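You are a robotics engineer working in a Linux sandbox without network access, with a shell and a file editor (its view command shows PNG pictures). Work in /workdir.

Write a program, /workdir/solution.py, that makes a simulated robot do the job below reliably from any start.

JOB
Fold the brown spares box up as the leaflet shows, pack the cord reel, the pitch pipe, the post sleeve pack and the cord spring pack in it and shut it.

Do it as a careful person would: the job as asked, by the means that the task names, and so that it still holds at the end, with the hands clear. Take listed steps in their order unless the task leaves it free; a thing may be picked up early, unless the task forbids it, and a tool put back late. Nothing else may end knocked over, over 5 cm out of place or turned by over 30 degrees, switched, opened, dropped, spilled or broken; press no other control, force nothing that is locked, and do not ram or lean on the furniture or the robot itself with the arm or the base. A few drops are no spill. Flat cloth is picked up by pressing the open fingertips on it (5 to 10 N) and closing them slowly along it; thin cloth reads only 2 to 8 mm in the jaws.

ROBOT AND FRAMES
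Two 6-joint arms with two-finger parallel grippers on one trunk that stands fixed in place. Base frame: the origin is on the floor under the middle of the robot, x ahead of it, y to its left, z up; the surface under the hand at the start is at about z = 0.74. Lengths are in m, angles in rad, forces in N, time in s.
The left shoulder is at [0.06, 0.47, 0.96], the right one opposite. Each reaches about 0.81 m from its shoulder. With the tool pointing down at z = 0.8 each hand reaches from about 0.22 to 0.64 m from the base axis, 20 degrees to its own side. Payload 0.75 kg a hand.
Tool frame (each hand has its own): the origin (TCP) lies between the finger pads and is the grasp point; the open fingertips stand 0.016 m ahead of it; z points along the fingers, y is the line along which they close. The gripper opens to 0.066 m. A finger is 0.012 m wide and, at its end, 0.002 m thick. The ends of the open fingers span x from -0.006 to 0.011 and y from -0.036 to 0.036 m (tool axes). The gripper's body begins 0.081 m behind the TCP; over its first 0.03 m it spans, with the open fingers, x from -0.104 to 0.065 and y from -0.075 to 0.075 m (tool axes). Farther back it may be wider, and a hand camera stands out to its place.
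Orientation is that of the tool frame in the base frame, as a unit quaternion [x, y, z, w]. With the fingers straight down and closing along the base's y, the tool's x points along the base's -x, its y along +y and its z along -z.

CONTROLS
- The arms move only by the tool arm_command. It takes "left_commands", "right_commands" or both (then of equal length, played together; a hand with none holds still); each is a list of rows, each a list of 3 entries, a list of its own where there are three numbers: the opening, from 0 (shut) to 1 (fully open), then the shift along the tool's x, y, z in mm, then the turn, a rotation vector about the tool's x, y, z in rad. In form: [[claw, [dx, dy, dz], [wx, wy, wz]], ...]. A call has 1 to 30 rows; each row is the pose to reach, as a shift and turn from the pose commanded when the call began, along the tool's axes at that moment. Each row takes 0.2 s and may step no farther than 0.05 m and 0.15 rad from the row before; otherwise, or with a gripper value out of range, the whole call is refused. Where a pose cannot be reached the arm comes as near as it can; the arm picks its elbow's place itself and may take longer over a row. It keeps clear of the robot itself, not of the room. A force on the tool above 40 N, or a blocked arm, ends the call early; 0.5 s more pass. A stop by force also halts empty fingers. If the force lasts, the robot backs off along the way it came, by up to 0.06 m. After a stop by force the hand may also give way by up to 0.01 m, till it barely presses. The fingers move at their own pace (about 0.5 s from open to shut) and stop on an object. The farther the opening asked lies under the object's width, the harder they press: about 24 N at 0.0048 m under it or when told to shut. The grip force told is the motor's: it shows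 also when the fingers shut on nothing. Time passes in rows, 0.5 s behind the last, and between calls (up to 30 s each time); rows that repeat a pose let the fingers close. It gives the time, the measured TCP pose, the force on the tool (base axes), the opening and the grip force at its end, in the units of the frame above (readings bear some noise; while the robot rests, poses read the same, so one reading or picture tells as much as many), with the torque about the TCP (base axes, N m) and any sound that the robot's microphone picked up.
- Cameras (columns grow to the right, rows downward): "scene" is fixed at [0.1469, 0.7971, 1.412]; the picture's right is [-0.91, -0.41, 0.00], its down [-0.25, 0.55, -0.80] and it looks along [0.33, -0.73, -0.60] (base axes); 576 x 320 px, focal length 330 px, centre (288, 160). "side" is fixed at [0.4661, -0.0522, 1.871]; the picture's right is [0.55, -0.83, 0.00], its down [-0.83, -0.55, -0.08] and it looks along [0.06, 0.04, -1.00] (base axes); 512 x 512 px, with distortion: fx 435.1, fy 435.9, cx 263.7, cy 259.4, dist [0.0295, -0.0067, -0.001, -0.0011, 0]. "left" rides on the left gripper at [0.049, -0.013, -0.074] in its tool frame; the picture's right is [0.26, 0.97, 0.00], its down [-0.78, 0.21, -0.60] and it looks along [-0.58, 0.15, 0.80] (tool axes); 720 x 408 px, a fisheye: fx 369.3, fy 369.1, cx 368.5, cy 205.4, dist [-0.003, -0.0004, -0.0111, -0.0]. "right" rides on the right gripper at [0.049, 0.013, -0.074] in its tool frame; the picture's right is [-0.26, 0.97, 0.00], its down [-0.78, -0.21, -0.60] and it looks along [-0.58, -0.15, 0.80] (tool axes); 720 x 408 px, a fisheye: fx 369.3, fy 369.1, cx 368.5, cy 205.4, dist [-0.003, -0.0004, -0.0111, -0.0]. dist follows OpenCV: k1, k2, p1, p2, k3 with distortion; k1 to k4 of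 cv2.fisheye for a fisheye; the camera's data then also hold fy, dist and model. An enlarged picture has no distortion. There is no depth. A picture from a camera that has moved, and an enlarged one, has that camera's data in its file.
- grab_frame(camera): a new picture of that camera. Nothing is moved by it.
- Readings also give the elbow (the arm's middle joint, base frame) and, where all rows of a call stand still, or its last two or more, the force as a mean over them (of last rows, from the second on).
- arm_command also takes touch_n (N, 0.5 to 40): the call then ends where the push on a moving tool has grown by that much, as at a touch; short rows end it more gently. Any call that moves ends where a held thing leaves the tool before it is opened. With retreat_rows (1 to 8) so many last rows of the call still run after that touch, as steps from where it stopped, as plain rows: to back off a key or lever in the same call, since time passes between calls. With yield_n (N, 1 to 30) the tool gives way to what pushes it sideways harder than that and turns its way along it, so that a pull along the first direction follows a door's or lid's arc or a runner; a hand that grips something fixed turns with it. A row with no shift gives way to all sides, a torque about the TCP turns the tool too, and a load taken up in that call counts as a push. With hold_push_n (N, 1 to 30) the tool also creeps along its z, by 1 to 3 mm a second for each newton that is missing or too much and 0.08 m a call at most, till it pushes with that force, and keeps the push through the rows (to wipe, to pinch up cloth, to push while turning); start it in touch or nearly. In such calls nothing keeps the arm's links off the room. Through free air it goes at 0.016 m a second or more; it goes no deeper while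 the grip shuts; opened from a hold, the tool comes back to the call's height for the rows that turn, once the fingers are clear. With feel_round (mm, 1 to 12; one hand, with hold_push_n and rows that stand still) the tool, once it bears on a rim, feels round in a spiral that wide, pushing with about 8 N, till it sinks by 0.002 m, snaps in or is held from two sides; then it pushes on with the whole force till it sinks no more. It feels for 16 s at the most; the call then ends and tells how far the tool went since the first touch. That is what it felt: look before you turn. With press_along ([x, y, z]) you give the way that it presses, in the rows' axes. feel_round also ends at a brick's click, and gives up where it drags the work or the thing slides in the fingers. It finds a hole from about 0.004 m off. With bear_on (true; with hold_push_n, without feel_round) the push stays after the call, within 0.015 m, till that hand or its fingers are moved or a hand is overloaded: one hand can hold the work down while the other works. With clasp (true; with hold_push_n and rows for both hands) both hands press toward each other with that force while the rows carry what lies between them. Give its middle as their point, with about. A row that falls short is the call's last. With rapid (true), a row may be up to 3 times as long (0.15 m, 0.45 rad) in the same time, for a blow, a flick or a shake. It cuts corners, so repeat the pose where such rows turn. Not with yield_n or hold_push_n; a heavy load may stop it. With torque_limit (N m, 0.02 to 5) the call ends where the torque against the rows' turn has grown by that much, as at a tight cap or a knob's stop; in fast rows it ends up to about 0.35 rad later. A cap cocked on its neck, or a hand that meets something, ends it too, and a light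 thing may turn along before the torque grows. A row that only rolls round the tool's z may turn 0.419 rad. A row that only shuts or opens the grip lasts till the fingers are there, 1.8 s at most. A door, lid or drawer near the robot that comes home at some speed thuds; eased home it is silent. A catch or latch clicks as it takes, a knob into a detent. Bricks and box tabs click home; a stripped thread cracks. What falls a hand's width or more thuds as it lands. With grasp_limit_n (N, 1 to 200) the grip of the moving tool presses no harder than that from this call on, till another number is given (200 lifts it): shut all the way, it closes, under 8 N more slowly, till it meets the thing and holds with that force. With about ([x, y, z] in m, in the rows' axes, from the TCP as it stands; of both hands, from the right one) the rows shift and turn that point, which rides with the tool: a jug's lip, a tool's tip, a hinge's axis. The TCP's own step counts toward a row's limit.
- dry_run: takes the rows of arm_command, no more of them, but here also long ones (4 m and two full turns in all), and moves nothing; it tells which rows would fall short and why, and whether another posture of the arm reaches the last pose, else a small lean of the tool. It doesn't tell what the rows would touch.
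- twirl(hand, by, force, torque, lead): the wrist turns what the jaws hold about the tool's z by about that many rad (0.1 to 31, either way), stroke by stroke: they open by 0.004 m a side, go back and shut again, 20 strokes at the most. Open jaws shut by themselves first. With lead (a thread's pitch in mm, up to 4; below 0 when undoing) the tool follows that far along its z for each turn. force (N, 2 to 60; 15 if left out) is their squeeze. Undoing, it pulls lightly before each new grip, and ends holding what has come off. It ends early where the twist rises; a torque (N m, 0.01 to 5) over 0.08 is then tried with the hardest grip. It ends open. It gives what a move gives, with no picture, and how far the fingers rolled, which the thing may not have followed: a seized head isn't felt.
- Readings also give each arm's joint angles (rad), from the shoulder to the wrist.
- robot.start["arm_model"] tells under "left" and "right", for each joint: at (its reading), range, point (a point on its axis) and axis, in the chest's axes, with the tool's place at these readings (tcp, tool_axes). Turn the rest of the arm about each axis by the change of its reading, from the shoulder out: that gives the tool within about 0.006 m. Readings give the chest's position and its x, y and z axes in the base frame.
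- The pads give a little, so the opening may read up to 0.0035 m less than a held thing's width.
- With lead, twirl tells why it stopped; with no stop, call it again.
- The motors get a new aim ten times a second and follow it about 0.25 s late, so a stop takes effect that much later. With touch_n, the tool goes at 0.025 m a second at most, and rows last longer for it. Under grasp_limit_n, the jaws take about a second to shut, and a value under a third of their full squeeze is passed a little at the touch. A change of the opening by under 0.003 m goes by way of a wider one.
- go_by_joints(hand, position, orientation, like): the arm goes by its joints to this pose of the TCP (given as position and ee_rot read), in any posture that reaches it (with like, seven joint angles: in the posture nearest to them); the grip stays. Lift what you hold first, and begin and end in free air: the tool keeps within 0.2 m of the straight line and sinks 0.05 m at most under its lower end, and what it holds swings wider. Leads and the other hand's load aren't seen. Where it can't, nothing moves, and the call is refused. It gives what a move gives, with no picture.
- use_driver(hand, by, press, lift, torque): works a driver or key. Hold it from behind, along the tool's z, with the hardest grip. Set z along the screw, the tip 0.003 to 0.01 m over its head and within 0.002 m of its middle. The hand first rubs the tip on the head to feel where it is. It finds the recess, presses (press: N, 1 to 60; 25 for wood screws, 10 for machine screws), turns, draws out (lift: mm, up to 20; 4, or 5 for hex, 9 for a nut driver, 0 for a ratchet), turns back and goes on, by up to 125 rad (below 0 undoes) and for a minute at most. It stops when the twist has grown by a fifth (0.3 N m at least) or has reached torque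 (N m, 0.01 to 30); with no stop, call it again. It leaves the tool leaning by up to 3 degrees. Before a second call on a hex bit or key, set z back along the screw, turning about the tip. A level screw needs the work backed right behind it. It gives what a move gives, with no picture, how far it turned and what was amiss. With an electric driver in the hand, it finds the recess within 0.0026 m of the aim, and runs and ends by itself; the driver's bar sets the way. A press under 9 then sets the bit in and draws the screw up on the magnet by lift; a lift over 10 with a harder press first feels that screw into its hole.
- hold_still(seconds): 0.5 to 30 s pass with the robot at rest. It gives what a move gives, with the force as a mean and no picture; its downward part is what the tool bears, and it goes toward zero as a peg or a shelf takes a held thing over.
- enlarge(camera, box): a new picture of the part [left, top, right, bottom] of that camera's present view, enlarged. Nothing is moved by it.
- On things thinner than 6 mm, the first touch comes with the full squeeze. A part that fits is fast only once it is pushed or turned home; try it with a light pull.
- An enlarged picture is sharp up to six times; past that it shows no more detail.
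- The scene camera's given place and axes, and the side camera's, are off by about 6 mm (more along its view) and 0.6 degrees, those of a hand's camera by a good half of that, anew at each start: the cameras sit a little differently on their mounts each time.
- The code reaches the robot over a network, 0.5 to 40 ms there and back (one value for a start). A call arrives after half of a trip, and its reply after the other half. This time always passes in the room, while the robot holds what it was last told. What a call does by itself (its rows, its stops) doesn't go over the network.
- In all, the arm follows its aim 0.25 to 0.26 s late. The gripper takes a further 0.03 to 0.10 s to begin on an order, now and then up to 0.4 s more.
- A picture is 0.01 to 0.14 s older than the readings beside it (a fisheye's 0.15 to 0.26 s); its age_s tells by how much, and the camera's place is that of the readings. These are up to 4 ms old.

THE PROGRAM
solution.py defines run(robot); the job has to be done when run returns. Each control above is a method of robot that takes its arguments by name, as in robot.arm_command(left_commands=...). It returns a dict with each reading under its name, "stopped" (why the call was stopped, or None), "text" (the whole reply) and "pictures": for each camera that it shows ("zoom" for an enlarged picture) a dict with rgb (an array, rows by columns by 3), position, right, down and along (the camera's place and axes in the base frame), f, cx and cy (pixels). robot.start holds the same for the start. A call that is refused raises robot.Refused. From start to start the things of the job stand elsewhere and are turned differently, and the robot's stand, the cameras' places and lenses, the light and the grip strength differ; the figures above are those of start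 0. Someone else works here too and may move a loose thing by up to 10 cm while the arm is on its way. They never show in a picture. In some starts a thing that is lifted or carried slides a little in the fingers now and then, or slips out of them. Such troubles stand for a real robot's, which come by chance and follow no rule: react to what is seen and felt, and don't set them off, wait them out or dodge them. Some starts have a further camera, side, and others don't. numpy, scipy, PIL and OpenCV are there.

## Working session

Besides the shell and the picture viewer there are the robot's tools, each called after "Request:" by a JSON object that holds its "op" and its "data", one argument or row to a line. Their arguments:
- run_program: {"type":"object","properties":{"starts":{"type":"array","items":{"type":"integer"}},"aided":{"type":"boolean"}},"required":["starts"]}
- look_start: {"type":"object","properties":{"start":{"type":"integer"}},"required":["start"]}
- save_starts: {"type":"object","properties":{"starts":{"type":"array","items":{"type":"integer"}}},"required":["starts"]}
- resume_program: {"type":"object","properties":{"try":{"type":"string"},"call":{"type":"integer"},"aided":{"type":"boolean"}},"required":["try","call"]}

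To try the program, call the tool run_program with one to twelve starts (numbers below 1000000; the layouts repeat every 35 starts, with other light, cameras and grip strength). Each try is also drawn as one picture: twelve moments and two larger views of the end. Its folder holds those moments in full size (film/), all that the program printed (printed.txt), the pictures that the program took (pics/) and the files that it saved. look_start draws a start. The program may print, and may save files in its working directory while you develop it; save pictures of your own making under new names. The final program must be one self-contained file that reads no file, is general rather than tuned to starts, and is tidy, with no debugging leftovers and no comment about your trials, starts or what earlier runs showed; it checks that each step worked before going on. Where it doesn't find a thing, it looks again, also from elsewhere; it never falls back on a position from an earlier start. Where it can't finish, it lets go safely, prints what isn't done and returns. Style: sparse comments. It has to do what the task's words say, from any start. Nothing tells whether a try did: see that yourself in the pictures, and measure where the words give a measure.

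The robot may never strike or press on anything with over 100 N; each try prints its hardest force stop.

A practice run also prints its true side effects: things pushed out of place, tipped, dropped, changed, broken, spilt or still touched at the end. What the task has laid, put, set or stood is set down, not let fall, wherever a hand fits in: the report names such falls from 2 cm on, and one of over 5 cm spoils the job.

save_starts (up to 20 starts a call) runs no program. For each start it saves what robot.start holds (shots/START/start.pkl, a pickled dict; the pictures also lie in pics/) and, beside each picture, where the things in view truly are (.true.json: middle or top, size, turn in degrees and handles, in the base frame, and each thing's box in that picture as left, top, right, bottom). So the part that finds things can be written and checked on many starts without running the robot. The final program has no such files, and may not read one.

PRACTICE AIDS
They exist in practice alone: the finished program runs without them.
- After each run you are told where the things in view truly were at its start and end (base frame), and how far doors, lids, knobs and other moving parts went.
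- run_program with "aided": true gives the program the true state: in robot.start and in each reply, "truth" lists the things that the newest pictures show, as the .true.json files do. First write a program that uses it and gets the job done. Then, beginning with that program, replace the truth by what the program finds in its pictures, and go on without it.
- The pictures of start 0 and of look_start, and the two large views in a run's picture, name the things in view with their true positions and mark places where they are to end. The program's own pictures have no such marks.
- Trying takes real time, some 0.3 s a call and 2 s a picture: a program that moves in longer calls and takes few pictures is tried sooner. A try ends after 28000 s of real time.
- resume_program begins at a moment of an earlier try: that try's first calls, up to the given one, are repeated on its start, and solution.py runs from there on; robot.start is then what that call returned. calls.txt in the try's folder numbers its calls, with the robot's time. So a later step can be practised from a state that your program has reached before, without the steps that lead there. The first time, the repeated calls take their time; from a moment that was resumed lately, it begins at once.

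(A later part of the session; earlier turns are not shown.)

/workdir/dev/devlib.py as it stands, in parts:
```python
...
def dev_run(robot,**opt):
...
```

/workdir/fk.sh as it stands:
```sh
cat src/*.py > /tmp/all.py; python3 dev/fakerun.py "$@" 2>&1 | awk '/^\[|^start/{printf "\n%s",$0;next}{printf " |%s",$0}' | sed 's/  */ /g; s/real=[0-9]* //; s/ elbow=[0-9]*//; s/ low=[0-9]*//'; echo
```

```bash
cd /workdir; cp -r src dev/old/src_095
cat > solution.py <<'E'
import sys; sys.path.insert(0,'/workdir/dev')
from devlib import *
def run(robot): dev_run(robot,trust=False,pics=False,notes=True)
E
for n in 0 10 16 23; do ./fk.sh $n | tail -1 | cut -c1-200; done; cat src/d_view.py
```

```text
[395] t=839 END
[372] t=805 END
[392] t=840 END
[372] t=809 END
# ---------------------------------------------------------------- seeing

COARSE = 3


class View:
    """A picture with its camera. Colours are counted from that of the green table."""

    def __init__(self, picture, name, arm, errors):
        self.name, self.arm, self.data = name, arm, picture
        u, _, vt = np.linalg.svd(np.column_stack([picture['right'], picture['down'], picture['along']]))
        self.mount = A(picture['position'], float), u @ vt
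        if arm is not None:
            self.motors, self.load = arm.motors.copy(), arm.load(arm.motors)
            p, R = arm.chain(self.motors)[:2]
            self.mount = R.T @ (self.mount[0] - p), R.T @ self.mount[1]
        self.place(errors)

        image = picture['rgb'].astype(np.float32)
        soft = cv2.GaussianBlur(image, (0, 0), 1.0) + 3
        warm, yellow, bright = np.log(soft[..., 0] / soft[..., 1]), np.log(soft[..., 1] / soft[..., 2]), soft.max(2)
        green = (warm < -0.14) & (yellow > 0.06) & (bright > 55)
        usual = [np.median(c[green]) for c in (warm, yellow, bright)] if green.mean() > 0.01 else [-0.25, 0.21, 130]
        self.warm, self.yellow, self.bright = warm - usual[0], yellow - usual[1], bright / usual[2]
        self.table = (self.warm < 0.13) & (np.abs(self.yellow) < 0.17) & (self.bright > 0.42) & (self.bright < 1.5)
        self.card = (self.warm > 0.27) & (self.warm < 0.75) & (self.yellow > 0.02) & (self.yellow < 0.45) & (self.bright > 0.5)
        self.pale = (self.bright > 1.15) & (self.yellow < 0) & (self.warm < 0.33)
        self.plain, self.shade = self.table | (self.warm > 0.27), np.log(self.bright)
        self.tan = cv2.GaussianBlur(2 * image[..., 0] - image[..., 1] * np.exp(usual[0] + 0.2), (0, 0), 0.6) / usual[2]
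        self.hue = cv2.GaussianBlur(image[..., 0] - image[..., 2] * np.exp(usual[0] + usual[1]), (0, 0), 0.6) * 2 / usual[2]
        self.grey = (self.warm < 0.33) & (self.yellow < 0.02) & (arm.sight if arm else False)
        votes = self.card - np.maximum(self.table, 0.8 * self.pale).astype(np.float32)
        self.votes = cv2.resize(votes, None, fx=1 / COARSE, fy=1 / COARSE, interpolation=cv2.INTER_AREA)

    def pose_with(self, errors):
        if self.arm is None:
            return self.mount[0] + errors[:3], rot(errors[3:]) @ self.mount[1]
        p, R = self.arm.chain(self.motors + self.arm.offset(self.motors, errors, self.load))[:2]
        return p + R @ (self.mount[0] + errors[10:13]), R @ rot(errors[13:16]) @ self.mount[1]

    def place(self, errors):
        self.p, self.R = self.pose_with(errors)

    def project(self, points, pose=None):
        p, R = pose or (self.p, self.R)
        v, d = (points - p) @ R, self.data
        r = np.hypot(v[..., 0], v[..., 1]) + 1e-12
        t = np.minimum(np.arctan2(r, v[..., 2]), 1.35)
        scale = (t * np.polyval([*d['dist'][::-1], 1], t * t) if d.get('model') == 'fisheye' else np.tan(t)) / r
        return np.stack([d['f'] * v[..., 0] * scale + d['cx'], d.get('fy', d['f']) * v[..., 1] * scale + d['cy']], -1)

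    def covered(self, box):
        """The coarse votes under the box's silhouette, from 1 for card to -1 for table."""
        mask = painted((self.project(box.outlines()) - (COARSE - 1) / 2) / COARSE, self.votes.shape)
        return self.votes[mask > 0]

    def pixel(self, p):
        return np.linalg.norm(p - self.p) / self.data['f']


def sample(image, uv, order=0):
    return map_coordinates(image, [uv[..., 1], uv[..., 0]], order=order)


def climb(score, x, steps, halvings):
    best = score(x)
    for _ in range(halvings):
        better = True
        while better:
            better = False
            for step in (*steps, *-steps):
                while (new := score(x + step)) > best:
                    best, x, better = new, x + step, True
        steps = steps / 2
    return x, best


def gauss_newton(residuals, x, spread, scale):
    """Robust fit; spread is the standard deviation of a zero-mean prior on x."""
    for _ in range(2):
        r = residuals(x)
        J = np.column_stack([(residuals(x + d) - r) / 1e-5 for d in np.eye(len(x)) * 1e-5])
        w = 1 / (1 + (r / scale) ** 2) / scale ** 2
        x = x - np.linalg.solve(J.T @ (J * w[:, None]) + np.diag(1 / spread ** 2), J.T @ (w * r) + x / spread ** 2)
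    return x


class Edges:
    """Where a view shows the step from card to table, sought across the expected silhouette."""

    def __init__(self, view, box, reach):
        panels, places, along = EDGES
        points = box.points(panels, places)
        sight = view.p - points
        facing = np.sum(box.frames[0][panels, :, 2] * sight, 1) / np.linalg.norm(sight, axis=1) / MM
        places = places + np.sign(facing)[:, None] * Z * 1.5
        uv, ahead, outside = (view.project(box.points(panels, places + d)) for d in (0, along, np.cross(along, Z)))
        n = (ahead - uv)[:, ::-1] * [1, -1] / (np.linalg.norm(ahead - uv, axis=1)[:, None] + 1e-9)
        n *= np.sign(np.sum(n * (outside - uv), 1))[:, None]
        mask = painted(view.project(box.outlines()), view.card.shape)
        free = np.flatnonzero((np.abs(facing) > 0.12) & (sample(mask, uv + 4 * n) + sample(mask, uv + 8 * n) == 0))

        s = np.arange(-reach - 8, reach + 8.1, 0.5)
        line = uv[free, None] + n[free, None] * s[None, :, None]
        card, table, tan = sample(view.card, line), sample(view.table, line), sample(view.tan, line, 1)
        wing = np.isin(panels[free], [INDEX[name] for name in LID_PARTS[3:]]) & (table.mean(1) < 0.15)
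        table[wing], tan[wing] = sample(view.grey, line[wing]), sample(view.hue, line[wing], 1)
        k = np.arange(16, len(s) - 16)
        drop = tan[:, k - 2] - tan[:, k + 2]
        likely = drop * (card[:, k - 6] & table[:, k + 14])
        best = likely.argmax(1)
        i = np.flatnonzero((likely.max(1) > 0.12) & (best > 0) & (best < len(k) - 1))
        a, b, c = (drop[i, best[i] + d] for d in (-1, 0, 1))
        shift = s[k][best[i]] + np.clip(0.25 * (a - c) / (a - 2 * b + c - 1e-9), -0.5, 0.5)
        i = free[i]
        self.view, self.panels, self.places, self.n = view, panels[i], places[i], n[i]
        self.uv = uv[i] + n[i] * shift[:, None]

    def misses(self, box, pose=None, shift=0):
        return np.sum((self.view.project(box.points(self.panels, self.places), pose) + shift - self.uv) * self.n, 1)


ARM_SPREAD = A([0.015] * 3 + [0.03] * 3 + [0.002, 0.003, 0.005, 0.005] + [0.003] * 3 + [0.007] * 3)
SPREADS = {'left': ARM_SPREAD, 'right': ARM_SPREAD, 'scene': A([0.008] * 3 + [0.01] * 3)}


def calibrate(views, box, errors, reaches):
    """Fits the flat blank's place and the errors of joints and cameras to its outline in all views."""
    spread = np.concatenate([[0.05, 0.05, 0.2], *SPREADS.values()])
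    ends = np.cumsum([3, *map(len, SPREADS.values())])
    part = {name: slice(a, b) for name, a, b in zip(SPREADS, ends, ends[1:])}
    x = np.concatenate([np.zeros(3), *(errors[name] for name in SPREADS)])

    def residuals(x):
        moved = box.placed(box.pose + x[:3])
        return np.concatenate([e.misses(moved, e.view.pose_with(x[part[e.view.name]])) for e in edges])

    for reach in reaches:
        edges = [Edges(v, box.placed(box.pose + x[:3]), reach) for v in views]
        x = gauss_newton(residuals, x, spread, max(1.0, reach / 5))
        for v in views:
            v.place(x[part[v.name]])
    return box.placed(box.pose + x[:3]), {name: x[part[name]] for name in SPREADS}, np.abs(residuals(x))


def past_fingers(views):
    """The pixels of a hand's camera that its open fingers leave free, from views of different places."""
    hidden = np.mean([~v.table & (v.bright < 0.6) for v in views], 0) > 0.8
    return cv2.dilate(hidden.astype(np.uint8), np.ones((9, 9))) == 0


def overlap(views, box):
    return sum(v.covered(box).sum() * ((v.p[2] - TABLE) / v.data['f']) ** 2 for v in views)


def misfit(views, box, doubt=20):
    """The share of the silhouette that shows the table rather than card; doubt counts against one that is hardly seen."""
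    votes = np.concatenate([v.covered(box) for v in views])
    return (np.sum(votes < -0.9) + doubt) / (np.sum(np.abs(votes) > 0.9) + 100)


def roughly(views, box, loose=()):
    """Moves the box and its loose creases till it covers the most card and the least table."""
    def score(b):
        if not all(-70 * ('ear' in name or name == 'flap') - 3 <= b[name] <= 125 - 33 * (name == 'back_wall') for name in loose):
            return -np.inf
        return overlap(views, b) - 2e-6 * np.abs(b.state - expected)[3:].sum()

    def improved(b, steps, halvings):
        return b.changed(climb(lambda by: score(b.changed(by)), 0 * one[0], A(steps), halvings)[0])

    def settled(b):
        b = improved(b, steps[:3], 2)
        for name in loose:
            b = max([b] + [b.bent(**{name: a}) for a in range(-60, 121, 10)], key=score)
        return improved(b, steps, 3)

    expected, one = box.state, np.eye(len(box.state))
    steps = [one[0] * 0.012, one[1] * 0.012, one[2] * 0.05]
    for name in loose:
        k = 3 + INDEX[name]
        steps += [one[k] * 8] + [(one[k] - one[3 + INDEX[child]]) * 8 for child in loose if PANELS[child][0] == name]
    best = settled(box)
    if 'lid' in loose:
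        shapes = [best.bent(back_wall=wall, lid=lid, flap=box['flap']) for wall, lid in product(range(0, 91, 18), range(5, 96, 15))]
        shapes = sorted((improved(b, steps[:2], 1) for b in shapes), key=score)[-3:]
        best = max([best] + [settled(improved(b, steps, 1)) for b in shapes], key=score)
    return best


def exactly(views, box, loose=()):
    """Fits the box to the edges; each view may sit a pixel off."""
    creases = [6.0 if name in loose else 1.0 if abs(box[name]) > 2 else 1e-3 for name in PANELS]
    spread, n = np.r_[0.01, 0.01, 0.05, creases, [0.6] * 2 * len(views)], len(box.state)
    x = np.zeros(len(spread))

    def residuals(x):
        moved = box.changed(x[:n])
        return np.concatenate([e.misses(moved, shift=shift) for e, shift in zip(edges, x[n:].reshape(-1, 2))])

    for reach in 10, 6, 4:
        edges = [Edges(v, box.changed(x[:n]), reach) for v in views]
        x = gauss_newton(residuals, x, spread, max(1.0, reach / 4))
    return box.changed(x[:n] * [1, 1, 1, *(name in loose for name in PANELS)]), np.abs(residuals(x))


def contrast(views, box, name):
    """How plainly the views show a standing panel's free edges, also in front of other card."""
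    panels, places, along = EDGES
    own = (panels == INDEX[name]) & ((places[:, :2] - PANELS[name][1]) @ PANELS[name][2] > 5)
    piece = np.r_[0, np.cumsum(np.abs(np.diff(along[own], axis=0)).sum(1) > 0.6)]
    points, ahead = (box.points(INDEX[name], places[own] + d) for d in (0, along[own]))
    total = 0
    for v in views:
        uv, pixel = v.project(points), v.pixel(points[0])
        n = (v.project(ahead) - uv)[:, ::-1] * [1, -1]
        length, r = np.linalg.norm(n, axis=1) + 1e-9, 1.5 + 0.0015 / pixel
        n /= length[:, None]
        clear = np.all([sample(v.plain, uv + n * s) for s in (r + 2, -r - 2)], 0)
        weight = (points[:, 2] > TABLE + 0.008) * clear * length * pixel / MM
        for image in v.shade, v.warm:
            step = np.clip(sample(image, uv + n * r, 1) - sample(image, uv - n * r, 1), -0.4, 0.4)
            total += np.abs(np.bincount(piece, weight * step)).sum()
    return total


def plainest(views, box, name, expected):
    """The angle at which a panel's edges are best seen."""
    angles = np.arange(-70.0 if name.endswith('_ear') else 20.0, 126, 2)
    scores = A([contrast(views, box.bent(**{name: a}), name) for a in angles])
    return angles[np.argmax(scores / (1 + 0.4 * np.tanh(((angles - expected) / 30) ** 2)))]


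CELL = 0.004
GRID = np.stack(np.meshgrid(np.arange(0.1, 0.9, CELL), np.arange(-0.76, 0.76, CELL), [TABLE], indexing='ij'), -1)[:, :, 0]


def from_above(views, shows, height=0.0):
    """Which cells of the table any view shows as asked."""
    return np.any([sample(shows(v), v.project(GRID + Z * height)) for v in views], 0)


def cells(points):
    return np.round((A(points) - GRID[0, 0])[..., 1::-1] / CELL).astype(np.int32)


def ring(inner, outer):
    r = np.hypot(*np.mgrid[-14:15, -14:15]) * CELL
    kernel = (r >= inner) & (r < outer)
    return lambda mask: cv2.filter2D(mask.astype(np.float32), -1, kernel / kernel.sum(), borderType=cv2.BORDER_CONSTANT)


def find_box(views, box):
    """Looks for a box of this shape all over the table."""
    card = from_above(views, lambda v: v.card) & ~from_above(views, lambda v: v.table | v.pale)
    card = cv2.blur((card & (GRID[..., 0] < 0.7)).astype(np.float32), (51, 51))
    middle = GRID[card >= 0.9 * card.max()].mean(0)
    tries = [Box(np.r_[0, 0, yaw, box.state[3:]]) for yaw in rad(np.arange(5, 360, 20))]
    tries = [b.placed([*(middle - b.outlines().mean(0))[:2], b.pose[2]]) for b in tries]
    score = partial(overlap, views)
    tries = [roughly(views, b) for mirror in (1, -1) for b in sorted((b for b in tries if b.mirror == mirror), key=score)[-2:]]
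    return max(tries, key=score)


class Item:
    def __init__(self, name, size, colour):
        self.name, self.size, self.colour = name, A(size) * MM, colour
        self.round = size[0] == size[1]
        self.p, self.yaw, self.packed = None, 0.0, False

    def corners(self, x, y, yaw):
        turns = np.arange(20) * np.pi / 10
        outline = np.c_[np.cos(turns), np.sin(turns)] if self.round else A([[1, 1], [-1, 1], [-1, -1], [1, -1]])
        return A([[(*corner, z) for corner in outline / 2] for z in (0.1, 1)]) * self.size @ rot_z(yaw).T + [x, y, TABLE]

    def lies_there(self, view):
        top = self.corners(*self.p[:2], self.yaw)[1]
        return sample(view.table, view.project(0.75 * top + 0.25 * top.mean(0))).mean() < 0.3

    def votes(self, view):
        """For each pixel, 1 where it may show the thing, -1 where it shows something else, else 0."""
        other = np.any([view.table, view.card] + [COLOURS[c](view) for c in COLOURS if c not in (self.colour, 'black')], 0)
        if view.arm is None and self.colour == 'black':
            return -1.0 * other
        votes = np.where(COLOURS[self.colour](view), 1.0, np.where(other, -1.0, view.pale * 0.5))
        return votes * view.arm.sight if view.arm else votes

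    def find(self, views):
        """Looks for its colour with something else all round, then fits its shape."""
        radius, score, votes = self.size[0] / 2, 0, [self.votes(v) for v in views]
        for v, vote in zip(views, votes):
            vote = sample(vote, v.project(GRID + Z * self.size[2]))
            inside = ring(0, 0.85 * self.size[1] / 2 + 0.002 * (not self.round))
            share, around = inside(vote), ring(radius + 0.008, radius + 0.02)(vote < 0)
            own = np.minimum(1, inside(vote == 1) / (0.6 if self.round else 0.2))
            score += np.where(share > 0, share * own * around ** 2, share / 4)
        self.score = score.max()
        if score.max() < 0.2:
            return False
        p = GRID[np.unravel_index(score.argmax(), score.shape)]
        patches = []
        for v, vote in zip(views, votes):
            u, w = v.project(p + Z * self.size[2]).astype(int)
            half = int(0.07 / v.pixel(p))
            if 0 < u < vote.shape[1] and 0 < w < vote.shape[0]:
                part = np.s_[max(w - half, 0):w + half, max(u - half, 0):u + half]
                patches.append((v, vote[part], [part[1].start, part[0].start]))

        def covered(x):
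            total, corners = 0, self.corners(*x)
            for v, votes, origin in patches:
                uv = np.round((v.project(corners) - origin) * 16).astype(np.int32)
                for outline in cv2.convexHull(uv.reshape(-1, 2)), uv[1]:
                    total += np.sum(votes * cv2.fillConvexPoly(np.zeros(votes.shape, np.uint8), outline, 1, shift=4))
            return total

        seeds = [A([*p[:2], yaw]) for yaw in ([0] if self.round else rad(np.arange(0, 180, 20)))]
        x = max(seeds, key=covered)
        steps = [rot_z(x[2] + a)[:, 0] * 0.004 for a in rad([0, 90, 45, 135])] + [Z * 0.14] * (not self.round)
        x = climb(covered, x, A(steps), 4)[0]
        self.p, self.yaw = A([*x[:2], TABLE]), x[2]
        return True


COLOURS = {
    'black': lambda v: (v.bright < 1.15) & (v.warm > 0.1) & (v.warm < 0.4) & (np.abs(v.yellow + 0.18) < 0.2) & ~v.table,
    'red': lambda v: (v.warm > 0.8) | (v.warm > 0.45) & (v.yellow < -0.05),
    'yellow': lambda v: (v.yellow > 0.45) & (v.warm > 0.15) & (v.warm < 0.6) & (v.bright > 0.6),
    'blue': lambda v: (v.yellow < -0.4) & (v.warm < 0.1) & (v.bright > 0.45),
}
ITEMS = [('cord reel', (50, 50, 22), 'black'), ('pitch pipe', (53, 53, 18), 'red'),
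         ('post sleeve pack', (70, 42, 20), 'yellow'), ('cord spring pack', (62, 36, 18), 'blue')]
```

Request:
{"op": "run_program", "data": {
  "starts": [51,52,55,56,57,58,60,61,62,63,64,65],
  "aided": true
}}

```text
start 51: the program ran to its end; ended at 1076 s after 617 calls; force stops 0; side effects: none; picture: runs/095_start51/film.png
truly, at the start (base frame, m): brown spares box middle [0.416, 0.024, 0.741], turned -180.0 degrees; cord reel middle [0.49, 0.312, 0.751], turned 40.0 degrees; brown spares box inside top [0.416, 0.022, 0.743], turned -180.0 degrees; pitch pipe middle [0.654, 0.227, 0.749], turned 41.0 degrees; post sleeve pack middle [0.375, -0.381, 0.75], turned 62.0 degrees; cord spring pack middle [0.513, -0.425, 0.749], turned 107.0 degrees; brown spares box lid middle [0.417, -0.196, 0.741], turned to 0.0 degrees (shut 90.0, open 0.0); brown spares box back wall middle [0.416, -0.089, 0.741], turned to -0.0 degrees (shut 90.0, open 0.0); brown spares box right lid wing middle [0.305, -0.2, 0.741], turned to 0.0 degrees (shut 90.0, open 0.0); brown spares box right back ear middle [0.294, -0.089, 0.741], turned to 0.0 degrees (shut 90.0, open 0.0); brown spares box lid flap middle [0.417, -0.298, 0.741], turned to 0.0 degrees (shut 90.0, open 0.0); brown spares box left lid wing middle [0.529, -0.198, 0.741], turned to 0.0 degrees (shut 90.0, open 0.0); brown spares box left back ear middle [0.538, -0.087, 0.741], turned to 0.0 degrees (shut 90.0, open 0.0); brown spares box right side middle [0.294, 0.023, 0.741], turned to 0.0 degrees (shut 90.0, open 0.0); brown spares box right front ear middle [0.293, 0.135, 0.741], turned to -0.0 degrees (shut 90.0, open 0.0); brown spares box left side middle [0.538, 0.024, 0.741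], turned to 0.0 degrees (shut 90.0, open 0.0)
truly, at the end (base frame, m): brown spares box middle [0.371, -0.014, 0.741], turned 174.0 degrees; cord reel middle [0.407, -0.051, 0.754], turned -75.0 degrees; brown spares box inside top [0.371, -0.016, 0.743], turned 174.0 degrees; pitch pipe middle [0.41, 0.012, 0.752], turned -61.0 degrees; post sleeve pack middle [0.321, -0.042, 0.753], turned -6.0 degrees; cord spring pack middle [0.328, 0.016, 0.752], turned -5.0 degrees; brown spares box wall top middle [0.38, 0.069, 0.793], turned to 87.9 degrees (shut 90.0, open 0.0); brown spares box lid flap middle [0.379, 0.061, 0.775], turned to 88.5 degrees (shut 90.0, open 0.0); brown spares box front wall middle [0.38, 0.072, 0.767], turned to 89.4 degrees (shut 90.0, open 0.0); brown spares box inner wall middle [0.38, 0.065, 0.768], turned to 91.3 degrees (shut 90.0, open 0.0); brown spares box back wall middle [0.362, -0.101, 0.767], turned to 87.8 degrees (shut 90.0, open 0.0); brown spares box right front ear middle [0.314, 0.076, 0.766], turned to 89.6 degrees (shut 90.0, open 0.0); brown spares box left front ear middle [0.447, 0.062, 0.767], turned to 89.6 degrees (shut 90.0, open 0.0); brown spares box lid middle [0.371, -0.021, 0.794], turned to 91.1 degrees (shut 90.0, open 0.0); brown spares box left back ear middle [0.431, -0.102, 0.767], turned to 92.7 degrees (shut 90.0, open 0.0); brown spares box right back ear middle [0.296, -0.088, 0.766], turned to 93.5 degrees (shut 90.0, open 0.0)
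truly, parts that move: brown spares box lid turns from 90 (shut) to 0 (open) degrees: 0 at the start, -0.2 to 91.1 on the way, 91.1 at the end; brown spares box back wall turns from 90 (shut) to 0 (open) degrees: -0 at the start, -0.2 to 91.2 on the way, 87.8 at the end; brown spares box right lid wing turns from 90 (shut) to 0 (open) degrees: 0 at the start, -0.9 to 159.3 on the way, 94.9 at the end; brown spares box right back ear turns from 90 (shut) to 0 (open) degrees: 0 at the start, -62.9 to 160.6 on the way, 93.5 at the end; brown spares box lid flap turns from 90 (shut) to 0 (open) degrees: 0 at the start, -39.8 to 123.6 on the way, 88.5 at the end; brown spares box left lid wing turns from 90 (shut) to 0 (open) degrees: 0 at the start, -0.1 to 162.7 on the way, 96.8 at the end; brown spares box left back ear turns from 90 (shut) to 0 (open) degrees: 0 at the start, -30.2 to 162.8 on the way, 92.7 at the end; brown spares box right side turns from 90 (shut) to 0 (open) degrees: 0 at the start, 0 to 156.2 on the way, 91.1 at the end
done

start 52: the program ran to its end; ended at 1493 s after 877 calls; force stops 0; side effects: none; picture: runs/095_start52/film.png
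truly, at the start (base frame, m): brown spares box middle [0.443, 0.084, 0.741], turned 149.0 degrees; cord reel middle [0.413, 0.396, 0.751], turned -1.0 degrees; brown spares box inside top [0.442, 0.083, 0.743], turned 149.0 degrees; pitch pipe middle [0.687, 0.318, 0.749], turned 71.0 degrees; post sleeve pack middle [0.339, -0.353, 0.75], turned 126.0 degrees; cord spring pack middle [0.557, -0.303, 0.749], turned -153.0 degrees; brown spares box right side middle [0.338, 0.148, 0.741], turned to 0.0 degrees (shut 90.0, open 0.0); brown spares box lid middle [0.328, -0.103, 0.741], turned to 0.0 degrees (shut 90.0, open 0.0); brown spares box right lid wing middle [0.231, -0.047, 0.741], turned to 0.0 degrees (shut 90.0, open 0.0); brown spares box lid flap middle [0.275, -0.19, 0.741], turned to 0.0 degrees (shut 90.0, open 0.0); brown spares box right front ear middle [0.397, 0.244, 0.741], turned to -0.0 degrees (shut 90.0, open 0.0); brown spares box right back ear middle [0.28, 0.053, 0.741], turned to 0.0 degrees (shut 90.0, open 0.0); brown spares box back wall middle [0.384, -0.012, 0.741], turned to -0.0 degrees (shut 90.0, open 0.0); brown spares box left lid wing middle [0.422, -0.164, 0.741], turned to 0.0 degrees (shut 90.0, open 0.0); brown spares box front wall middle [0.501, 0.18, 0.741], turned to -0.0 degrees (shut 90.0, open 0.0); brown spares box wall top middle [0.516, 0.205, 0.741], turned to -0.0 degrees (shut 90.0, open 0.0)
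truly, at the end (base frame, m): brown spares box middle [0.374, -0.005, 0.741], turned 169.0 degrees; cord reel middle [0.407, -0.042, 0.754], turned -124.0 degrees; brown spares box inside top [0.373, -0.007, 0.743], turned 169.0 degrees; pitch pipe middle [0.416, 0.016, 0.752], turned -49.0 degrees; post sleeve pack middle [0.318, -0.023, 0.753], turned -15.0 degrees; cord spring pack middle [0.334, 0.033, 0.752], turned 167.0 degrees; brown spares box wall top middle [0.39, 0.077, 0.793], turned to 87.0 degrees (shut 90.0, open 0.0); brown spares box lid flap middle [0.388, 0.069, 0.773], turned to 87.9 degrees (shut 90.0, open 0.0); brown spares box front wall middle [0.39, 0.08, 0.767], turned to 89.5 degrees (shut 90.0, open 0.0); brown spares box inner wall middle [0.389, 0.073, 0.768], turned to 92.2 degrees (shut 90.0, open 0.0); brown spares box back wall middle [0.357, -0.091, 0.767], turned to 87.8 degrees (shut 90.0, open 0.0); brown spares box left front ear middle [0.455, 0.064, 0.767], turned to 89.6 degrees (shut 90.0, open 0.0); brown spares box lid middle [0.372, -0.012, 0.793], turned to 91.8 degrees (shut 90.0, open 0.0); brown spares box right back ear middle [0.291, -0.072, 0.766], turned to 92.7 degrees (shut 90.0, open 0.0); brown spares box left back ear middle [0.424, -0.098, 0.767], turned to 92.6 degrees (shut 90.0, open 0.0); brown spares box right lid wing middle [0.283, 0.009, 0.773], turned to 91.2 degrees (shut 90.0, open 0.0)
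truly, parts that move: brown spares box right side turns from 90 (shut) to 0 (open) degrees: 0 at the start, 0 to 155.7 on the way, 91 at the end; brown spares box lid turns from 90 (shut) to 0 (open) degrees: 0 at the start, -0.4 to 91.8 on the way, 91.8 at the end; brown spares box right lid wing turns from 90 (shut) to 0 (open) degrees: 0 at the start, 0 to 160.1 on the way, 91.2 at the end; brown spares box lid flap turns from 90 (shut) to 0 (open) degrees: 0 at the start, -42.1 to 122.5 on the way, 87.9 at the end; brown spares box right front ear turns from 90 (shut) to 0 (open) degrees: -0 at the start, -61.3 to 157.1 on the way, 89.6 at the end; brown spares box right back ear turns from 90 (shut) to 0 (open) degrees: 0 at the start, -61.3 to 159.9 on the way, 92.7 at the end; brown spares box back wall turns from 90 (shut) to 0 (open) degrees: -0 at the start, -1.1 to 91.5 on the way, 87.8 at the end; brown spares box left lid wing turns from 90 (shut) to 0 (open) degrees: 0 at the start, -0.2 to 150 on the way, 89.4 at the end
done

start 55: the program ran to its end; ended at 1092 s after 680 calls; force stops 0; side effects: none; picture: runs/095_start55/film.png
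truly, at the start (base frame, m): brown spares box middle [0.438, 0.02, 0.741], turned -178.0 degrees; cord reel middle [0.436, 0.43, 0.751], turned -1.0 degrees; brown spares box inside top [0.438, 0.019, 0.743], turned -178.0 degrees; pitch pipe middle [0.526, 0.338, 0.749], turned 33.0 degrees; post sleeve pack middle [0.589, -0.337, 0.75], turned -50.0 degrees; cord spring pack middle [0.381, -0.427, 0.749], turned 70.0 degrees; brown spares box right lid wing middle [0.333, -0.206, 0.741], turned to 0.0 degrees (shut 90.0, open 0.0); brown spares box lid middle [0.445, -0.199, 0.741], turned to 0.0 degrees (shut 90.0, open 0.0); brown spares box back wall middle [0.442, -0.092, 0.741], turned to -0.0 degrees (shut 90.0, open 0.0); brown spares box right back ear middle [0.32, -0.095, 0.741], turned to 0.0 degrees (shut 90.0, open 0.0); brown spares box lid flap middle [0.448, -0.301, 0.741], turned to 0.0 degrees (shut 90.0, open 0.0); brown spares box left lid wing middle [0.557, -0.199, 0.741], turned to 0.0 degrees (shut 90.0, open 0.0); brown spares box right side middle [0.316, 0.016, 0.741], turned to 0.0 degrees (shut 90.0, open 0.0); brown spares box left back ear middle [0.564, -0.088, 0.741], turned to 0.0 degrees (shut 90.0, open 0.0); brown spares box right front ear middle [0.313, 0.129, 0.741], turned to -0.0 degrees (shut 90.0, open 0.0); brown spares box left side middle [0.561, 0.024, 0.741], turned to 0.0 degrees (shut 90.0, open 0.0)
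truly, at the end (base frame, m): brown spares box middle [0.377, -0.018, 0.741], turned 175.0 degrees; cord reel middle [0.416, -0.053, 0.754], turned -118.0 degrees; brown spares box inside top [0.377, -0.019, 0.743], turned 175.0 degrees; pitch pipe middle [0.422, 0.006, 0.752], turned -83.0 degrees; post sleeve pack middle [0.326, -0.046, 0.753], turned 174.0 degrees; cord spring pack middle [0.336, 0.011, 0.752], turned -5.0 degrees; brown spares box wall top middle [0.385, 0.066, 0.793], turned to 89.2 degrees (shut 90.0, open 0.0); brown spares box lid flap middle [0.384, 0.057, 0.775], turned to 88.5 degrees (shut 90.0, open 0.0); brown spares box front wall middle [0.385, 0.069, 0.767], turned to 89.4 degrees (shut 90.0, open 0.0); brown spares box inner wall middle [0.384, 0.062, 0.768], turned to 90.0 degrees (shut 90.0, open 0.0); brown spares box back wall middle [0.37, -0.105, 0.767], turned to 87.6 degrees (shut 90.0, open 0.0); brown spares box right front ear middle [0.318, 0.071, 0.766], turned to 89.6 degrees (shut 90.0, open 0.0); brown spares box left front ear middle [0.452, 0.06, 0.767], turned to 89.6 degrees (shut 90.0, open 0.0); brown spares box lid middle [0.377, -0.025, 0.794], turned to 91.0 degrees (shut 90.0, open 0.0); brown spares box right back ear middle [0.303, -0.093, 0.766], turned to 92.4 degrees (shut 90.0, open 0.0); brown spares box left back ear middle [0.438, -0.106, 0.767], turned to 92.0 degrees (shut 90.0, open 0.0)
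truly, parts that move: brown spares box right lid wing turns from 90 (shut) to 0 (open) degrees: 0 at the start, 0 to 161.7 on the way, 92.9 at the end; brown spares box lid turns from 90 (shut) to 0 (open) degrees: 0 at the start, -0.4 to 91 on the way, 91 at the end; brown spares box back wall turns from 90 (shut) to 0 (open) degrees: -0 at the start, -1.4 to 91.2 on the way, 87.6 at the end; brown spares box right back ear turns from 90 (shut) to 0 (open) degrees: 0 at the start, -68.2 to 159.2 on the way, 92.4 at the end; brown spares box lid flap turns from 90 (shut) to 0 (open) degrees: 0 at the start, -35.5 to 124.2 on the way, 88.5 at the end; brown spares box left lid wing turns from 90 (shut) to 0 (open) degrees: 0 at the start, 0 to 162.4 on the way, 99.8 at the end; brown spares box right side turns from 90 (shut) to 0 (open) degrees: 0 at the start, 0 to 157.8 on the way, 91.2 at the end; brown spares box left back ear turns from 90 (shut) to 0 (open) degrees: 0 at the start, -56.8 to 161.6 on the way, 92 at the end
done

start 56: the program ran to its end; ended at 1122 s after 680 calls; force stops 0; side effects: none; picture: runs/095_start56/film.png
truly, at the start (base frame, m): brown spares box middle [0.393, 0.015, 0.741], turned 174.0 degrees; cord reel middle [0.5, 0.478, 0.751], turned 136.0 degrees; brown spares box inside top [0.392, 0.013, 0.743], turned 174.0 degrees; pitch pipe middle [0.469, 0.292, 0.749], turned 30.0 degrees; post sleeve pack middle [0.514, -0.39, 0.75], turned -1.0 degrees; cord spring pack middle [0.62, -0.378, 0.749], turned -113.0 degrees; brown spares box front wall middle [0.404, 0.127, 0.741], turned to -0.0 degrees (shut 90.0, open 0.0); brown spares box right front ear middle [0.282, 0.139, 0.741], turned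 to -0.0 degrees (shut 90.0, open 0.0); brown spares box wall top middle [0.407, 0.155, 0.741], turned to -0.0 degrees (shut 90.0, open 0.0); brown spares box inner wall middle [0.41, 0.184, 0.741], turned to -0.0 degrees (shut 90.0, open 0.0); brown spares box right side middle [0.271, 0.027, 0.741], turned to 0.0 degrees (shut 90.0, open 0.0); brown spares box lid middle [0.371, -0.203, 0.741], turned to 0.0 degrees (shut 90.0, open 0.0); brown spares box back wall middle [0.381, -0.097, 0.741], turned to -0.0 degrees (shut 90.0, open 0.0); brown spares box right lid wing middle [0.259, -0.195, 0.741], turned to 0.0 degrees (shut 90.0, open 0.0); brown spares box right back ear middle [0.26, -0.084, 0.741], turned to 0.0 degrees (shut 90.0, open 0.0); brown spares box left front ear middle [0.525, 0.115, 0.741], turned to -0.0 degrees (shut 90.0, open 0.0)
truly, at the end (base frame, m): brown spares box middle [0.379, -0.014, 0.741], turned 174.0 degrees; cord reel middle [0.412, -0.051, 0.754], turned 23.0 degrees; brown spares box inside top [0.378, -0.015, 0.743], turned 174.0 degrees; pitch pipe middle [0.418, 0.011, 0.752], turned -81.0 degrees; post sleeve pack middle [0.331, -0.044, 0.753], turned -5.0 degrees; cord spring pack middle [0.335, 0.016, 0.752], turned 175.0 degrees; brown spares box wall top middle [0.387, 0.069, 0.793], turned to 88.4 degrees (shut 90.0, open 0.0); brown spares box lid flap middle [0.386, 0.061, 0.773], turned to 88.2 degrees (shut 90.0, open 0.0); brown spares box front wall middle [0.387, 0.073, 0.767], turned to 89.4 degrees (shut 90.0, open 0.0); brown spares box inner wall middle [0.386, 0.066, 0.768], turned to 90.8 degrees (shut 90.0, open 0.0); brown spares box back wall middle [0.37, -0.101, 0.767], turned to 87.8 degrees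 (shut 90.0, open 0.0); brown spares box lid middle [0.378, -0.021, 0.793], turned to 91.5 degrees (shut 90.0, open 0.0); brown spares box right front ear middle [0.32, 0.076, 0.766], turned to 89.6 degrees (shut 90.0, open 0.0); brown spares box left front ear middle [0.453, 0.063, 0.767], turned to 89.6 degrees (shut 90.0, open 0.0); brown spares box right back ear middle [0.303, -0.088, 0.766], turned to 93.5 degrees (shut 90.0, open 0.0); brown spares box left back ear middle [0.438, -0.102, 0.767], turned to 93.2 degrees (shut 90.0, open 0.0)
truly, parts that move: brown spares box front wall turns from 90 (shut) to 0 (open) degrees: -0 at the start, -0 to 90.6 on the way, 89.4 at the end; brown spares box right front ear turns from 90 (shut) to 0 (open) degrees: -0 at the start, -68.3 to 156.8 on the way, 89.6 at the end; brown spares box wall top turns from 90 (shut) to 0 (open) degrees: -0 at the start, -0 to 97.3 on the way, 88.4 at the end; brown spares box inner wall turns from 90 (shut) to 0 (open) degrees: -0 at the start, -0 to 110 on the way, 90.8 at the end; brown spares box right side turns from 90 (shut) to 0 (open) degrees: 0 at the start, 0 to 157.8 on the way, 91.2 at the end; brown spares box lid turns from 90 (shut) to 0 (open) degrees: 0 at the start, -0.1 to 91.5 on the way, 91.5 at the end; brown spares box back wall turns from 90 (shut) to 0 (open) degrees: -0 at the start, -0.4 to 91.2 on the way, 87.8 at the end; brown spares box right lid wing turns from 90 (shut) to 0 (open) degrees: 0 at the start, 0 to 157.5 on the way, 91.3 at the end
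done

start 57: the program ran to its end; ended at 1199 s after 762 calls; force stops 0; side effects: none; picture: runs/095_start57/film.png
truly, at the start (base frame, m): brown spares box middle [0.433, 0.062, 0.741], turned -165.0 degrees; cord reel middle [0.448, 0.36, 0.751], turned 74.0 degrees; brown spares box inside top [0.433, 0.061, 0.743], turned -165.0 degrees; pitch pipe middle [0.582, 0.325, 0.749], turned -13.0 degrees; post sleeve pack middle [0.27, -0.233, 0.75], turned 52.0 degrees; cord spring pack middle [0.418, -0.346, 0.749], turned 79.0 degrees; brown spares box inner wall middle [0.388, 0.226, 0.741], turned to -0.0 degrees (shut 90.0, open 0.0); brown spares box wall top middle [0.395, 0.198, 0.741], turned to -0.0 degrees (shut 90.0, open 0.0); brown spares box left front ear middle [0.521, 0.203, 0.741], turned to -0.0 degrees (shut 90.0, open 0.0); brown spares box front wall middle [0.403, 0.17, 0.741], turned to -0.0 degrees (shut 90.0, open 0.0); brown spares box right back ear middle [0.345, -0.078, 0.741], turned to 0.0 degrees (shut 90.0, open 0.0); brown spares box right front ear middle [0.285, 0.138, 0.741], turned to -0.0 degrees (shut 90.0, open 0.0); brown spares box left side middle [0.551, 0.095, 0.741], turned to 0.0 degrees (shut 90.0, open 0.0); brown spares box right lid wing middle [0.384, -0.182, 0.741], turned to 0.0 degrees (shut 90.0, open 0.0); brown spares box right side middle [0.315, 0.03, 0.741], turned to 0.0 degrees (shut 90.0, open 0.0); brown spares box back wall middle [0.463, -0.046, 0.741], turned to -0.0 degrees (shut 90.0, open 0.0)
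truly, at the end (base frame, m): brown spares box middle [0.377, -0.016, 0.741], turned 173.0 degrees; cord reel middle [0.414, -0.05, 0.754], turned -45.0 degrees; brown spares box inside top [0.377, -0.018, 0.743], turned 173.0 degrees; pitch pipe middle [0.419, 0.01, 0.752], turned -130.0 degrees; post sleeve pack middle [0.331, -0.042, 0.753], turned 172.0 degrees; cord spring pack middle [0.334, 0.019, 0.752], turned -7.0 degrees; brown spares box wall top middle [0.388, 0.067, 0.793], turned to 88.6 degrees (shut 90.0, open 0.0); brown spares box lid flap middle [0.387, 0.059, 0.773], turned to 88.1 degrees (shut 90.0, open 0.0); brown spares box front wall middle [0.388, 0.07, 0.767], turned to 89.4 degrees (shut 90.0, open 0.0); brown spares box inner wall middle [0.387, 0.063, 0.768], turned to 90.6 degrees (shut 90.0, open 0.0); brown spares box right front ear middle [0.322, 0.075, 0.766], turned to 89.6 degrees (shut 90.0, open 0.0); brown spares box lid middle [0.376, -0.023, 0.793], turned to 91.5 degrees (shut 90.0, open 0.0); brown spares box back wall middle [0.366, -0.103, 0.767], turned to 87.8 degrees (shut 90.0, open 0.0); brown spares box left front ear middle [0.454, 0.058, 0.767], turned to 89.6 degrees (shut 90.0, open 0.0); brown spares box right back ear middle [0.3, -0.088, 0.766], turned to 93.4 degrees (shut 90.0, open 0.0); brown spares box left back ear middle [0.434, -0.106, 0.767], turned to 92.9 degrees (shut 90.0, open 0.0)
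truly, parts that move: brown spares box inner wall turns from 90 (shut) to 0 (open) degrees: -0 at the start, -0 to 112.4 on the way, 90.6 at the end; brown spares box wall top turns from 90 (shut) to 0 (open) degrees: -0 at the start, -0 to 97.3 on the way, 88.6 at the end; brown spares box left front ear turns from 90 (shut) to 0 (open) degrees: -0 at the start, -65.7 to 156.3 on the way, 89.6 at the end; brown spares box front wall turns from 90 (shut) to 0 (open) degrees: -0 at the start, -0 to 90.6 on the way, 89.4 at the end; brown spares box right back ear turns from 90 (shut) to 0 (open) degrees: 0 at the start, -71.5 to 160.7 on the way, 93.4 at the end; brown spares box right front ear turns from 90 (shut) to 0 (open) degrees: -0 at the start, -71.5 to 156.7 on the way, 89.6 at the end; brown spares box left side turns from 90 (shut) to 0 (open) degrees: 0 at the start, -0.1 to 157.8 on the way, 90.2 at the end; brown spares box right lid wing turns from 90 (shut) to 0 (open) degrees: 0 at the start, 0 to 157.8 on the way, 90.9 at the end
done

start 58: the program ran to its end; ended at 1055 s after 624 calls; force stops 0; side effects: none; picture: runs/095_start58/film.png
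truly, at the start (base frame, m): brown spares box middle [0.346, 0.095, 0.741], turned 172.0 degrees; cord reel middle [0.303, 0.354, 0.751], turned -55.0 degrees; brown spares box inside top [0.346, 0.093, 0.743], turned 172.0 degrees; pitch pipe middle [0.603, 0.495, 0.749], turned -144.0 degrees; post sleeve pack middle [0.4, -0.366, 0.75], turned 43.0 degrees; cord spring pack middle [0.557, -0.304, 0.749], turned -65.0 degrees; brown spares box back wall middle [0.33, -0.016, 0.741], turned to -0.0 degrees (shut 90.0, open 0.0); brown spares box lid middle [0.314, -0.122, 0.741], turned to 0.0 degrees (shut 90.0, open 0.0); brown spares box left lid wing middle [0.424, -0.142, 0.741], turned to 0.0 degrees (shut 90.0, open 0.0); brown spares box left back ear middle [0.45, -0.033, 0.741], turned to 0.0 degrees (shut 90.0, open 0.0); brown spares box right lid wing middle [0.203, -0.109, 0.741], turned to 0.0 degrees (shut 90.0, open 0.0); brown spares box right back ear middle [0.209, 0.002, 0.741], turned to 0.0 degrees (shut 90.0, open 0.0); brown spares box lid flap middle [0.299, -0.223, 0.741], turned to 0.0 degrees (shut 90.0, open 0.0); brown spares box left side middle [0.467, 0.077, 0.741], turned to 0.0 degrees (shut 90.0, open 0.0); brown spares box inner wall middle [0.371, 0.263, 0.741], turned to -0.0 degrees (shut 90.0, open 0.0); brown spares box wall top middle [0.367, 0.235, 0.741], turned to -0.0 degrees (shut 90.0, open 0.0)
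truly, at the end (base frame, m): brown spares box middle [0.378, -0.011, 0.741], turned 173.0 degrees; cord reel middle [0.411, -0.046, 0.754], turned -152.0 degrees; brown spares box inside top [0.377, -0.013, 0.743], turned 173.0 degrees; pitch pipe middle [0.419, 0.015, 0.752], turned 80.0 degrees; post sleeve pack middle [0.326, -0.036, 0.753], turned -6.0 degrees; cord spring pack middle [0.336, 0.023, 0.752], turned 173.0 degrees; brown spares box wall top middle [0.388, 0.072, 0.793], turned to 87.7 degrees (shut 90.0, open 0.0); brown spares box lid flap middle [0.387, 0.064, 0.776], turned to 88.7 degrees (shut 90.0, open 0.0); brown spares box front wall middle [0.388, 0.075, 0.767], turned to 89.4 degrees (shut 90.0, open 0.0); brown spares box inner wall middle [0.387, 0.068, 0.768], turned to 91.5 degrees (shut 90.0, open 0.0); brown spares box lid middle [0.377, -0.018, 0.795], turned to 90.8 degrees (shut 90.0, open 0.0); brown spares box back wall middle [0.367, -0.098, 0.767], turned to 87.7 degrees (shut 90.0, open 0.0); brown spares box right front ear middle [0.321, 0.08, 0.766], turned to 89.6 degrees (shut 90.0, open 0.0); brown spares box left front ear middle [0.454, 0.064, 0.767], turned to 89.6 degrees (shut 90.0, open 0.0); brown spares box right back ear middle [0.301, -0.084, 0.766], turned to 93.4 degrees (shut 90.0, open 0.0); brown spares box left back ear middle [0.435, -0.1, 0.767], turned to 92.8 degrees (shut 90.0, open 0.0)
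truly, parts that move: brown spares box back wall turns from 90 (shut) to 0 (open) degrees: -0 at the start, -0.3 to 91.2 on the way, 87.7 at the end; brown spares box lid turns from 90 (shut) to 0 (open) degrees: 0 at the start, -0.1 to 90.8 on the way, 90.8 at the end; brown spares box left lid wing turns from 90 (shut) to 0 (open) degrees: 0 at the start, 0 to 162.6 on the way, 97.5 at the end; brown spares box left back ear turns from 90 (shut) to 0 (open) degrees: 0 at the start, -33.3 to 162.7 on the way, 92.8 at the end; brown spares box right lid wing turns from 90 (shut) to 0 (open) degrees: 0 at the start, 0 to 162.8 on the way, 98.8 at the end; brown spares box right back ear turns from 90 (shut) to 0 (open) degrees: 0 at the start, -70 to 162.2 on the way, 93.4 at the end; brown spares box lid flap turns from 90 (shut) to 0 (open) degrees: 0 at the start, -40.6 to 123.7 on the way, 88.7 at the end; brown spares box left side turns from 90 (shut) to 0 (open) degrees: 0 at the start, -0.1 to 148.2 on the way, 90.3 at the end
done

start 60: the program ran to its end; ended at 1134 s after 686 calls; force stops 0; side effects: none; picture: runs/095_start60/film.png
truly, at the start (base frame, m): brown spares box middle [0.462, 0.184, 0.741], turned -172.0 degrees; cord reel middle [0.451, 0.497, 0.751], turned 44.0 degrees; brown spares box inside top [0.463, 0.182, 0.743], turned -172.0 degrees; pitch pipe middle [0.582, 0.394, 0.749], turned 86.0 degrees; post sleeve pack middle [0.594, -0.457, 0.75], turned 155.0 degrees; cord spring pack middle [0.424, -0.252, 0.749], turned 57.0 degrees; brown spares box right lid wing middle [0.381, -0.052, 0.741], turned to 0.0 degrees (shut 90.0, open 0.0); brown spares box right back ear middle [0.357, 0.057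, 0.741], turned to 0.0 degrees (shut 90.0, open 0.0); brown spares box lid middle [0.492, -0.034, 0.741], turned to 0.0 degrees (shut 90.0, open 0.0); brown spares box lid flap middle [0.506, -0.135, 0.741], turned to 0.0 degrees (shut 90.0, open 0.0); brown spares box back wall middle [0.478, 0.073, 0.741], turned to -0.0 degrees (shut 90.0, open 0.0); brown spares box right front ear middle [0.327, 0.279, 0.741], turned to -0.0 degrees (shut 90.0, open 0.0); brown spares box right side middle [0.341, 0.167, 0.741], turned to 0.0 degrees (shut 90.0, open 0.0); brown spares box front wall middle [0.447, 0.295, 0.741], turned to -0.0 degrees (shut 90.0, open 0.0); brown spares box wall top middle [0.444, 0.324, 0.741], turned to -0.0 degrees (shut 90.0, open 0.0); brown spares box inner wall middle [0.44, 0.352, 0.741], turned to -0.0 degrees (shut 90.0, open 0.0)
truly, at the end (base frame, m): brown spares box middle [0.374, 0.0, 0.741], turned 174.0 degrees; cord reel middle [0.411, -0.039, 0.754], turned -92.0 degrees; pitch pipe middle [0.418, 0.024, 0.752], turned -32.0 degrees; post sleeve pack middle [0.318, -0.024, 0.753], turned -6.0 degrees; cord spring pack middle [0.33, 0.037, 0.752], turned -6.0 degrees; brown spares box wall top middle [0.383, 0.083, 0.793], turned to 87.4 degrees (shut 90.0, open 0.0); brown spares box lid flap middle [0.382, 0.074, 0.775], turned to 88.2 degrees (shut 90.0, open 0.0); brown spares box front wall middle [0.383, 0.086, 0.767], turned to 89.4 degrees (shut 90.0, open 0.0); brown spares box inner wall middle [0.383, 0.079, 0.768], turned to 91.8 degrees (shut 90.0, open 0.0); brown spares box back wall middle [0.364, -0.088, 0.767], turned to 87.5 degrees (shut 90.0, open 0.0); brown spares box left front ear middle [0.45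, 0.075, 0.767], turned to 89.6 degrees (shut 90.0, open 0.0); brown spares box right front ear middle [0.316, 0.09, 0.767], turned to 89.6 degrees (shut 90.0, open 0.0); brown spares box lid middle [0.373, -0.008, 0.794], turned to 91.3 degrees (shut 90.0, open 0.0); brown spares box right back ear middle [0.297, -0.076, 0.767], turned to 89.6 degrees (shut 90.0, open 0.0); brown spares box left back ear middle [0.432, -0.091, 0.767], turned to 89.4 degrees (shut 90.0, open 0.0); brown spares box left lid wing middle [0.463, -0.014, 0.775], turned to 96.8 degrees (shut 90.0, open 0.0)
truly, parts that move: brown spares box right lid wing turns from 90 (shut) to 0 (open) degrees: 0 at the start, 0 to 160.6 on the way, 91.4 at the end; brown spares box right back ear turns from 90 (shut) to 0 (open) degrees: 0 at the start, -30.5 to 164.4 on the way, 89.6 at the end; brown spares box lid turns from 90 (shut) to 0 (open) degrees: 0 at the start, -0.1 to 91.3 on the way, 91.3 at the end; brown spares box lid flap turns from 90 (shut) to 0 (open) degrees: 0 at the start, -42.2 to 123.9 on the way, 88.2 at the end; brown spares box back wall turns from 90 (shut) to 0 (open) degrees: -0 at the start, -0.4 to 90.9 on the way, 87.5 at the end; brown spares box right front ear turns from 90 (shut) to 0 (open) degrees: -0 at the start, -30.5 to 156.7 on the way, 89.6 at the end; brown spares box right side turns from 90 (shut) to 0 (open) degrees: 0 at the start, -0.2 to 147.5 on the way, 89.5 at the end; brown spares box front wall turns from 90 (shut) to 0 (open) degrees: -0 at the start, -0 to 90.5 on the way, 89.4 at the end
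done

start 61: the program ran to its end; ended at 1158 s after 722 calls; force stops 0; side effects: none; picture: runs/095_start61/film.png
truly, at the start (base frame, m): brown spares box middle [0.372, 0.151, 0.741], turned 152.0 degrees; cord reel middle [0.354, 0.414, 0.751], turned 117.0 degrees; brown spares box inside top [0.372, 0.15, 0.743], turned 152.0 degrees; pitch pipe middle [0.635, 0.37, 0.749], turned 166.0 degrees; post sleeve pack middle [0.362, -0.289, 0.75], turned -143.0 degrees; cord spring pack middle [0.358, -0.386, 0.749], turned -36.0 degrees; brown spares box left lid wing middle [0.366, -0.098, 0.741], turned to 0.0 degrees (shut 90.0, open 0.0); brown spares box lid middle [0.269, -0.042, 0.741], turned to 0.0 degrees (shut 90.0, open 0.0); brown spares box lid flap middle [0.22, -0.132, 0.741], turned to 0.0 degrees (shut 90.0, open 0.0); brown spares box left back ear middle [0.427, -0.005, 0.741], turned to 0.0 degrees (shut 90.0, open 0.0); brown spares box back wall middle [0.319, 0.053, 0.741], turned to -0.0 degrees (shut 90.0, open 0.0); brown spares box right lid wing middle [0.169, 0.008, 0.741], turned to 0.0 degrees (shut 90.0, open 0.0); brown spares box right side middle [0.265, 0.209, 0.741], turned to 0.0 degrees (shut 90.0, open 0.0); brown spares box right back ear middle [0.212, 0.111, 0.741], turned to 0.0 degrees (shut 90.0, open 0.0); brown spares box right front ear middle [0.318, 0.308, 0.741], turned to -0.0 degrees (shut 90.0, open 0.0); brown spares box front wall middle [0.426, 0.25, 0.741], turned to -0.0 degrees (shut 90.0, open 0.0)
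truly, at the end (base frame, m): brown spares box middle [0.382, -0.015, 0.741], turned 174.0 degrees; brown spares box inside top [0.382, -0.017, 0.743], turned 174.0 degrees; pitch pipe middle [0.42, 0.009, 0.752], turned 58.0 degrees; cord spring pack middle [0.337, 0.016, 0.752], turned 174.0 degrees; brown spares box wall top middle [0.39, 0.068, 0.793], turned to 88.3 degrees (shut 90.0, open 0.0); brown spares box lid flap middle [0.39, 0.06, 0.771], turned to 87.4 degrees (shut 90.0, open 0.0); brown spares box front wall middle [0.391, 0.072, 0.767], turned to 89.4 degrees (shut 90.0, open 0.0); brown spares box inner wall middle [0.39, 0.064, 0.768], turned to 90.9 degrees (shut 90.0, open 0.0); brown spares box right front ear middle [0.324, 0.075, 0.767], turned to 89.6 degrees (shut 90.0, open 0.0); brown spares box left front ear middle [0.457, 0.061, 0.767], turned to 89.6 degrees (shut 90.0, open 0.0); brown spares box back wall middle [0.373, -0.102, 0.767], turned to 87.7 degrees (shut 90.0, open 0.0); brown spares box lid middle [0.381, -0.022, 0.792], turned to 92.4 degrees (shut 90.0, open 0.0); brown spares box right back ear middle [0.306, -0.09, 0.767], turned to 91.8 degrees (shut 90.0, open 0.0); brown spares box left back ear middle [0.441, -0.104, 0.767], turned to 91.3 degrees (shut 90.0, open 0.0); brown spares box right lid wing middle [0.292, -0.009, 0.773], turned to 97.1 degrees (shut 90.0, open 0.0); brown spares box left lid wing middle [0.472, -0.028, 0.773], turned to 92.9 degrees (shut 90.0, open 0.0)
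truly, parts that move: brown spares box left lid wing turns from 90 (shut) to 0 (open) degrees: 0 at the start, 0 to 161.9 on the way, 92.9 at the end; brown spares box lid turns from 90 (shut) to 0 (open) degrees: 0 at the start, -0.3 to 92.4 on the way, 92.4 at the end; brown spares box lid flap turns from 90 (shut) to 0 (open) degrees: 0 at the start, -41 to 122.6 on the way, 87.4 at the end; brown spares box left back ear turns from 90 (shut) to 0 (open) degrees: 0 at the start, -67.1 to 163 on the way, 91.3 at the end; brown spares box back wall turns from 90 (shut) to 0 (open) degrees: -0 at the start, -0.2 to 91.2 on the way, 87.7 at the end; brown spares box right lid wing turns from 90 (shut) to 0 (open) degrees: 0 at the start, 0 to 166.2 on the way, 97.1 at the end; brown spares box right side turns from 90 (shut) to 0 (open) degrees: 0 at the start, 0 to 156.4 on the way, 90.6 at the end; brown spares box right back ear turns from 90 (shut) to 0 (open) degrees: 0 at the start, -63.7 to 160.9 on the way, 91.8 at the end
done

start 62: the program ran to its end; ended at 1163 s after 687 calls; force stops 0; side effects: none; picture: runs/095_start62/film.png
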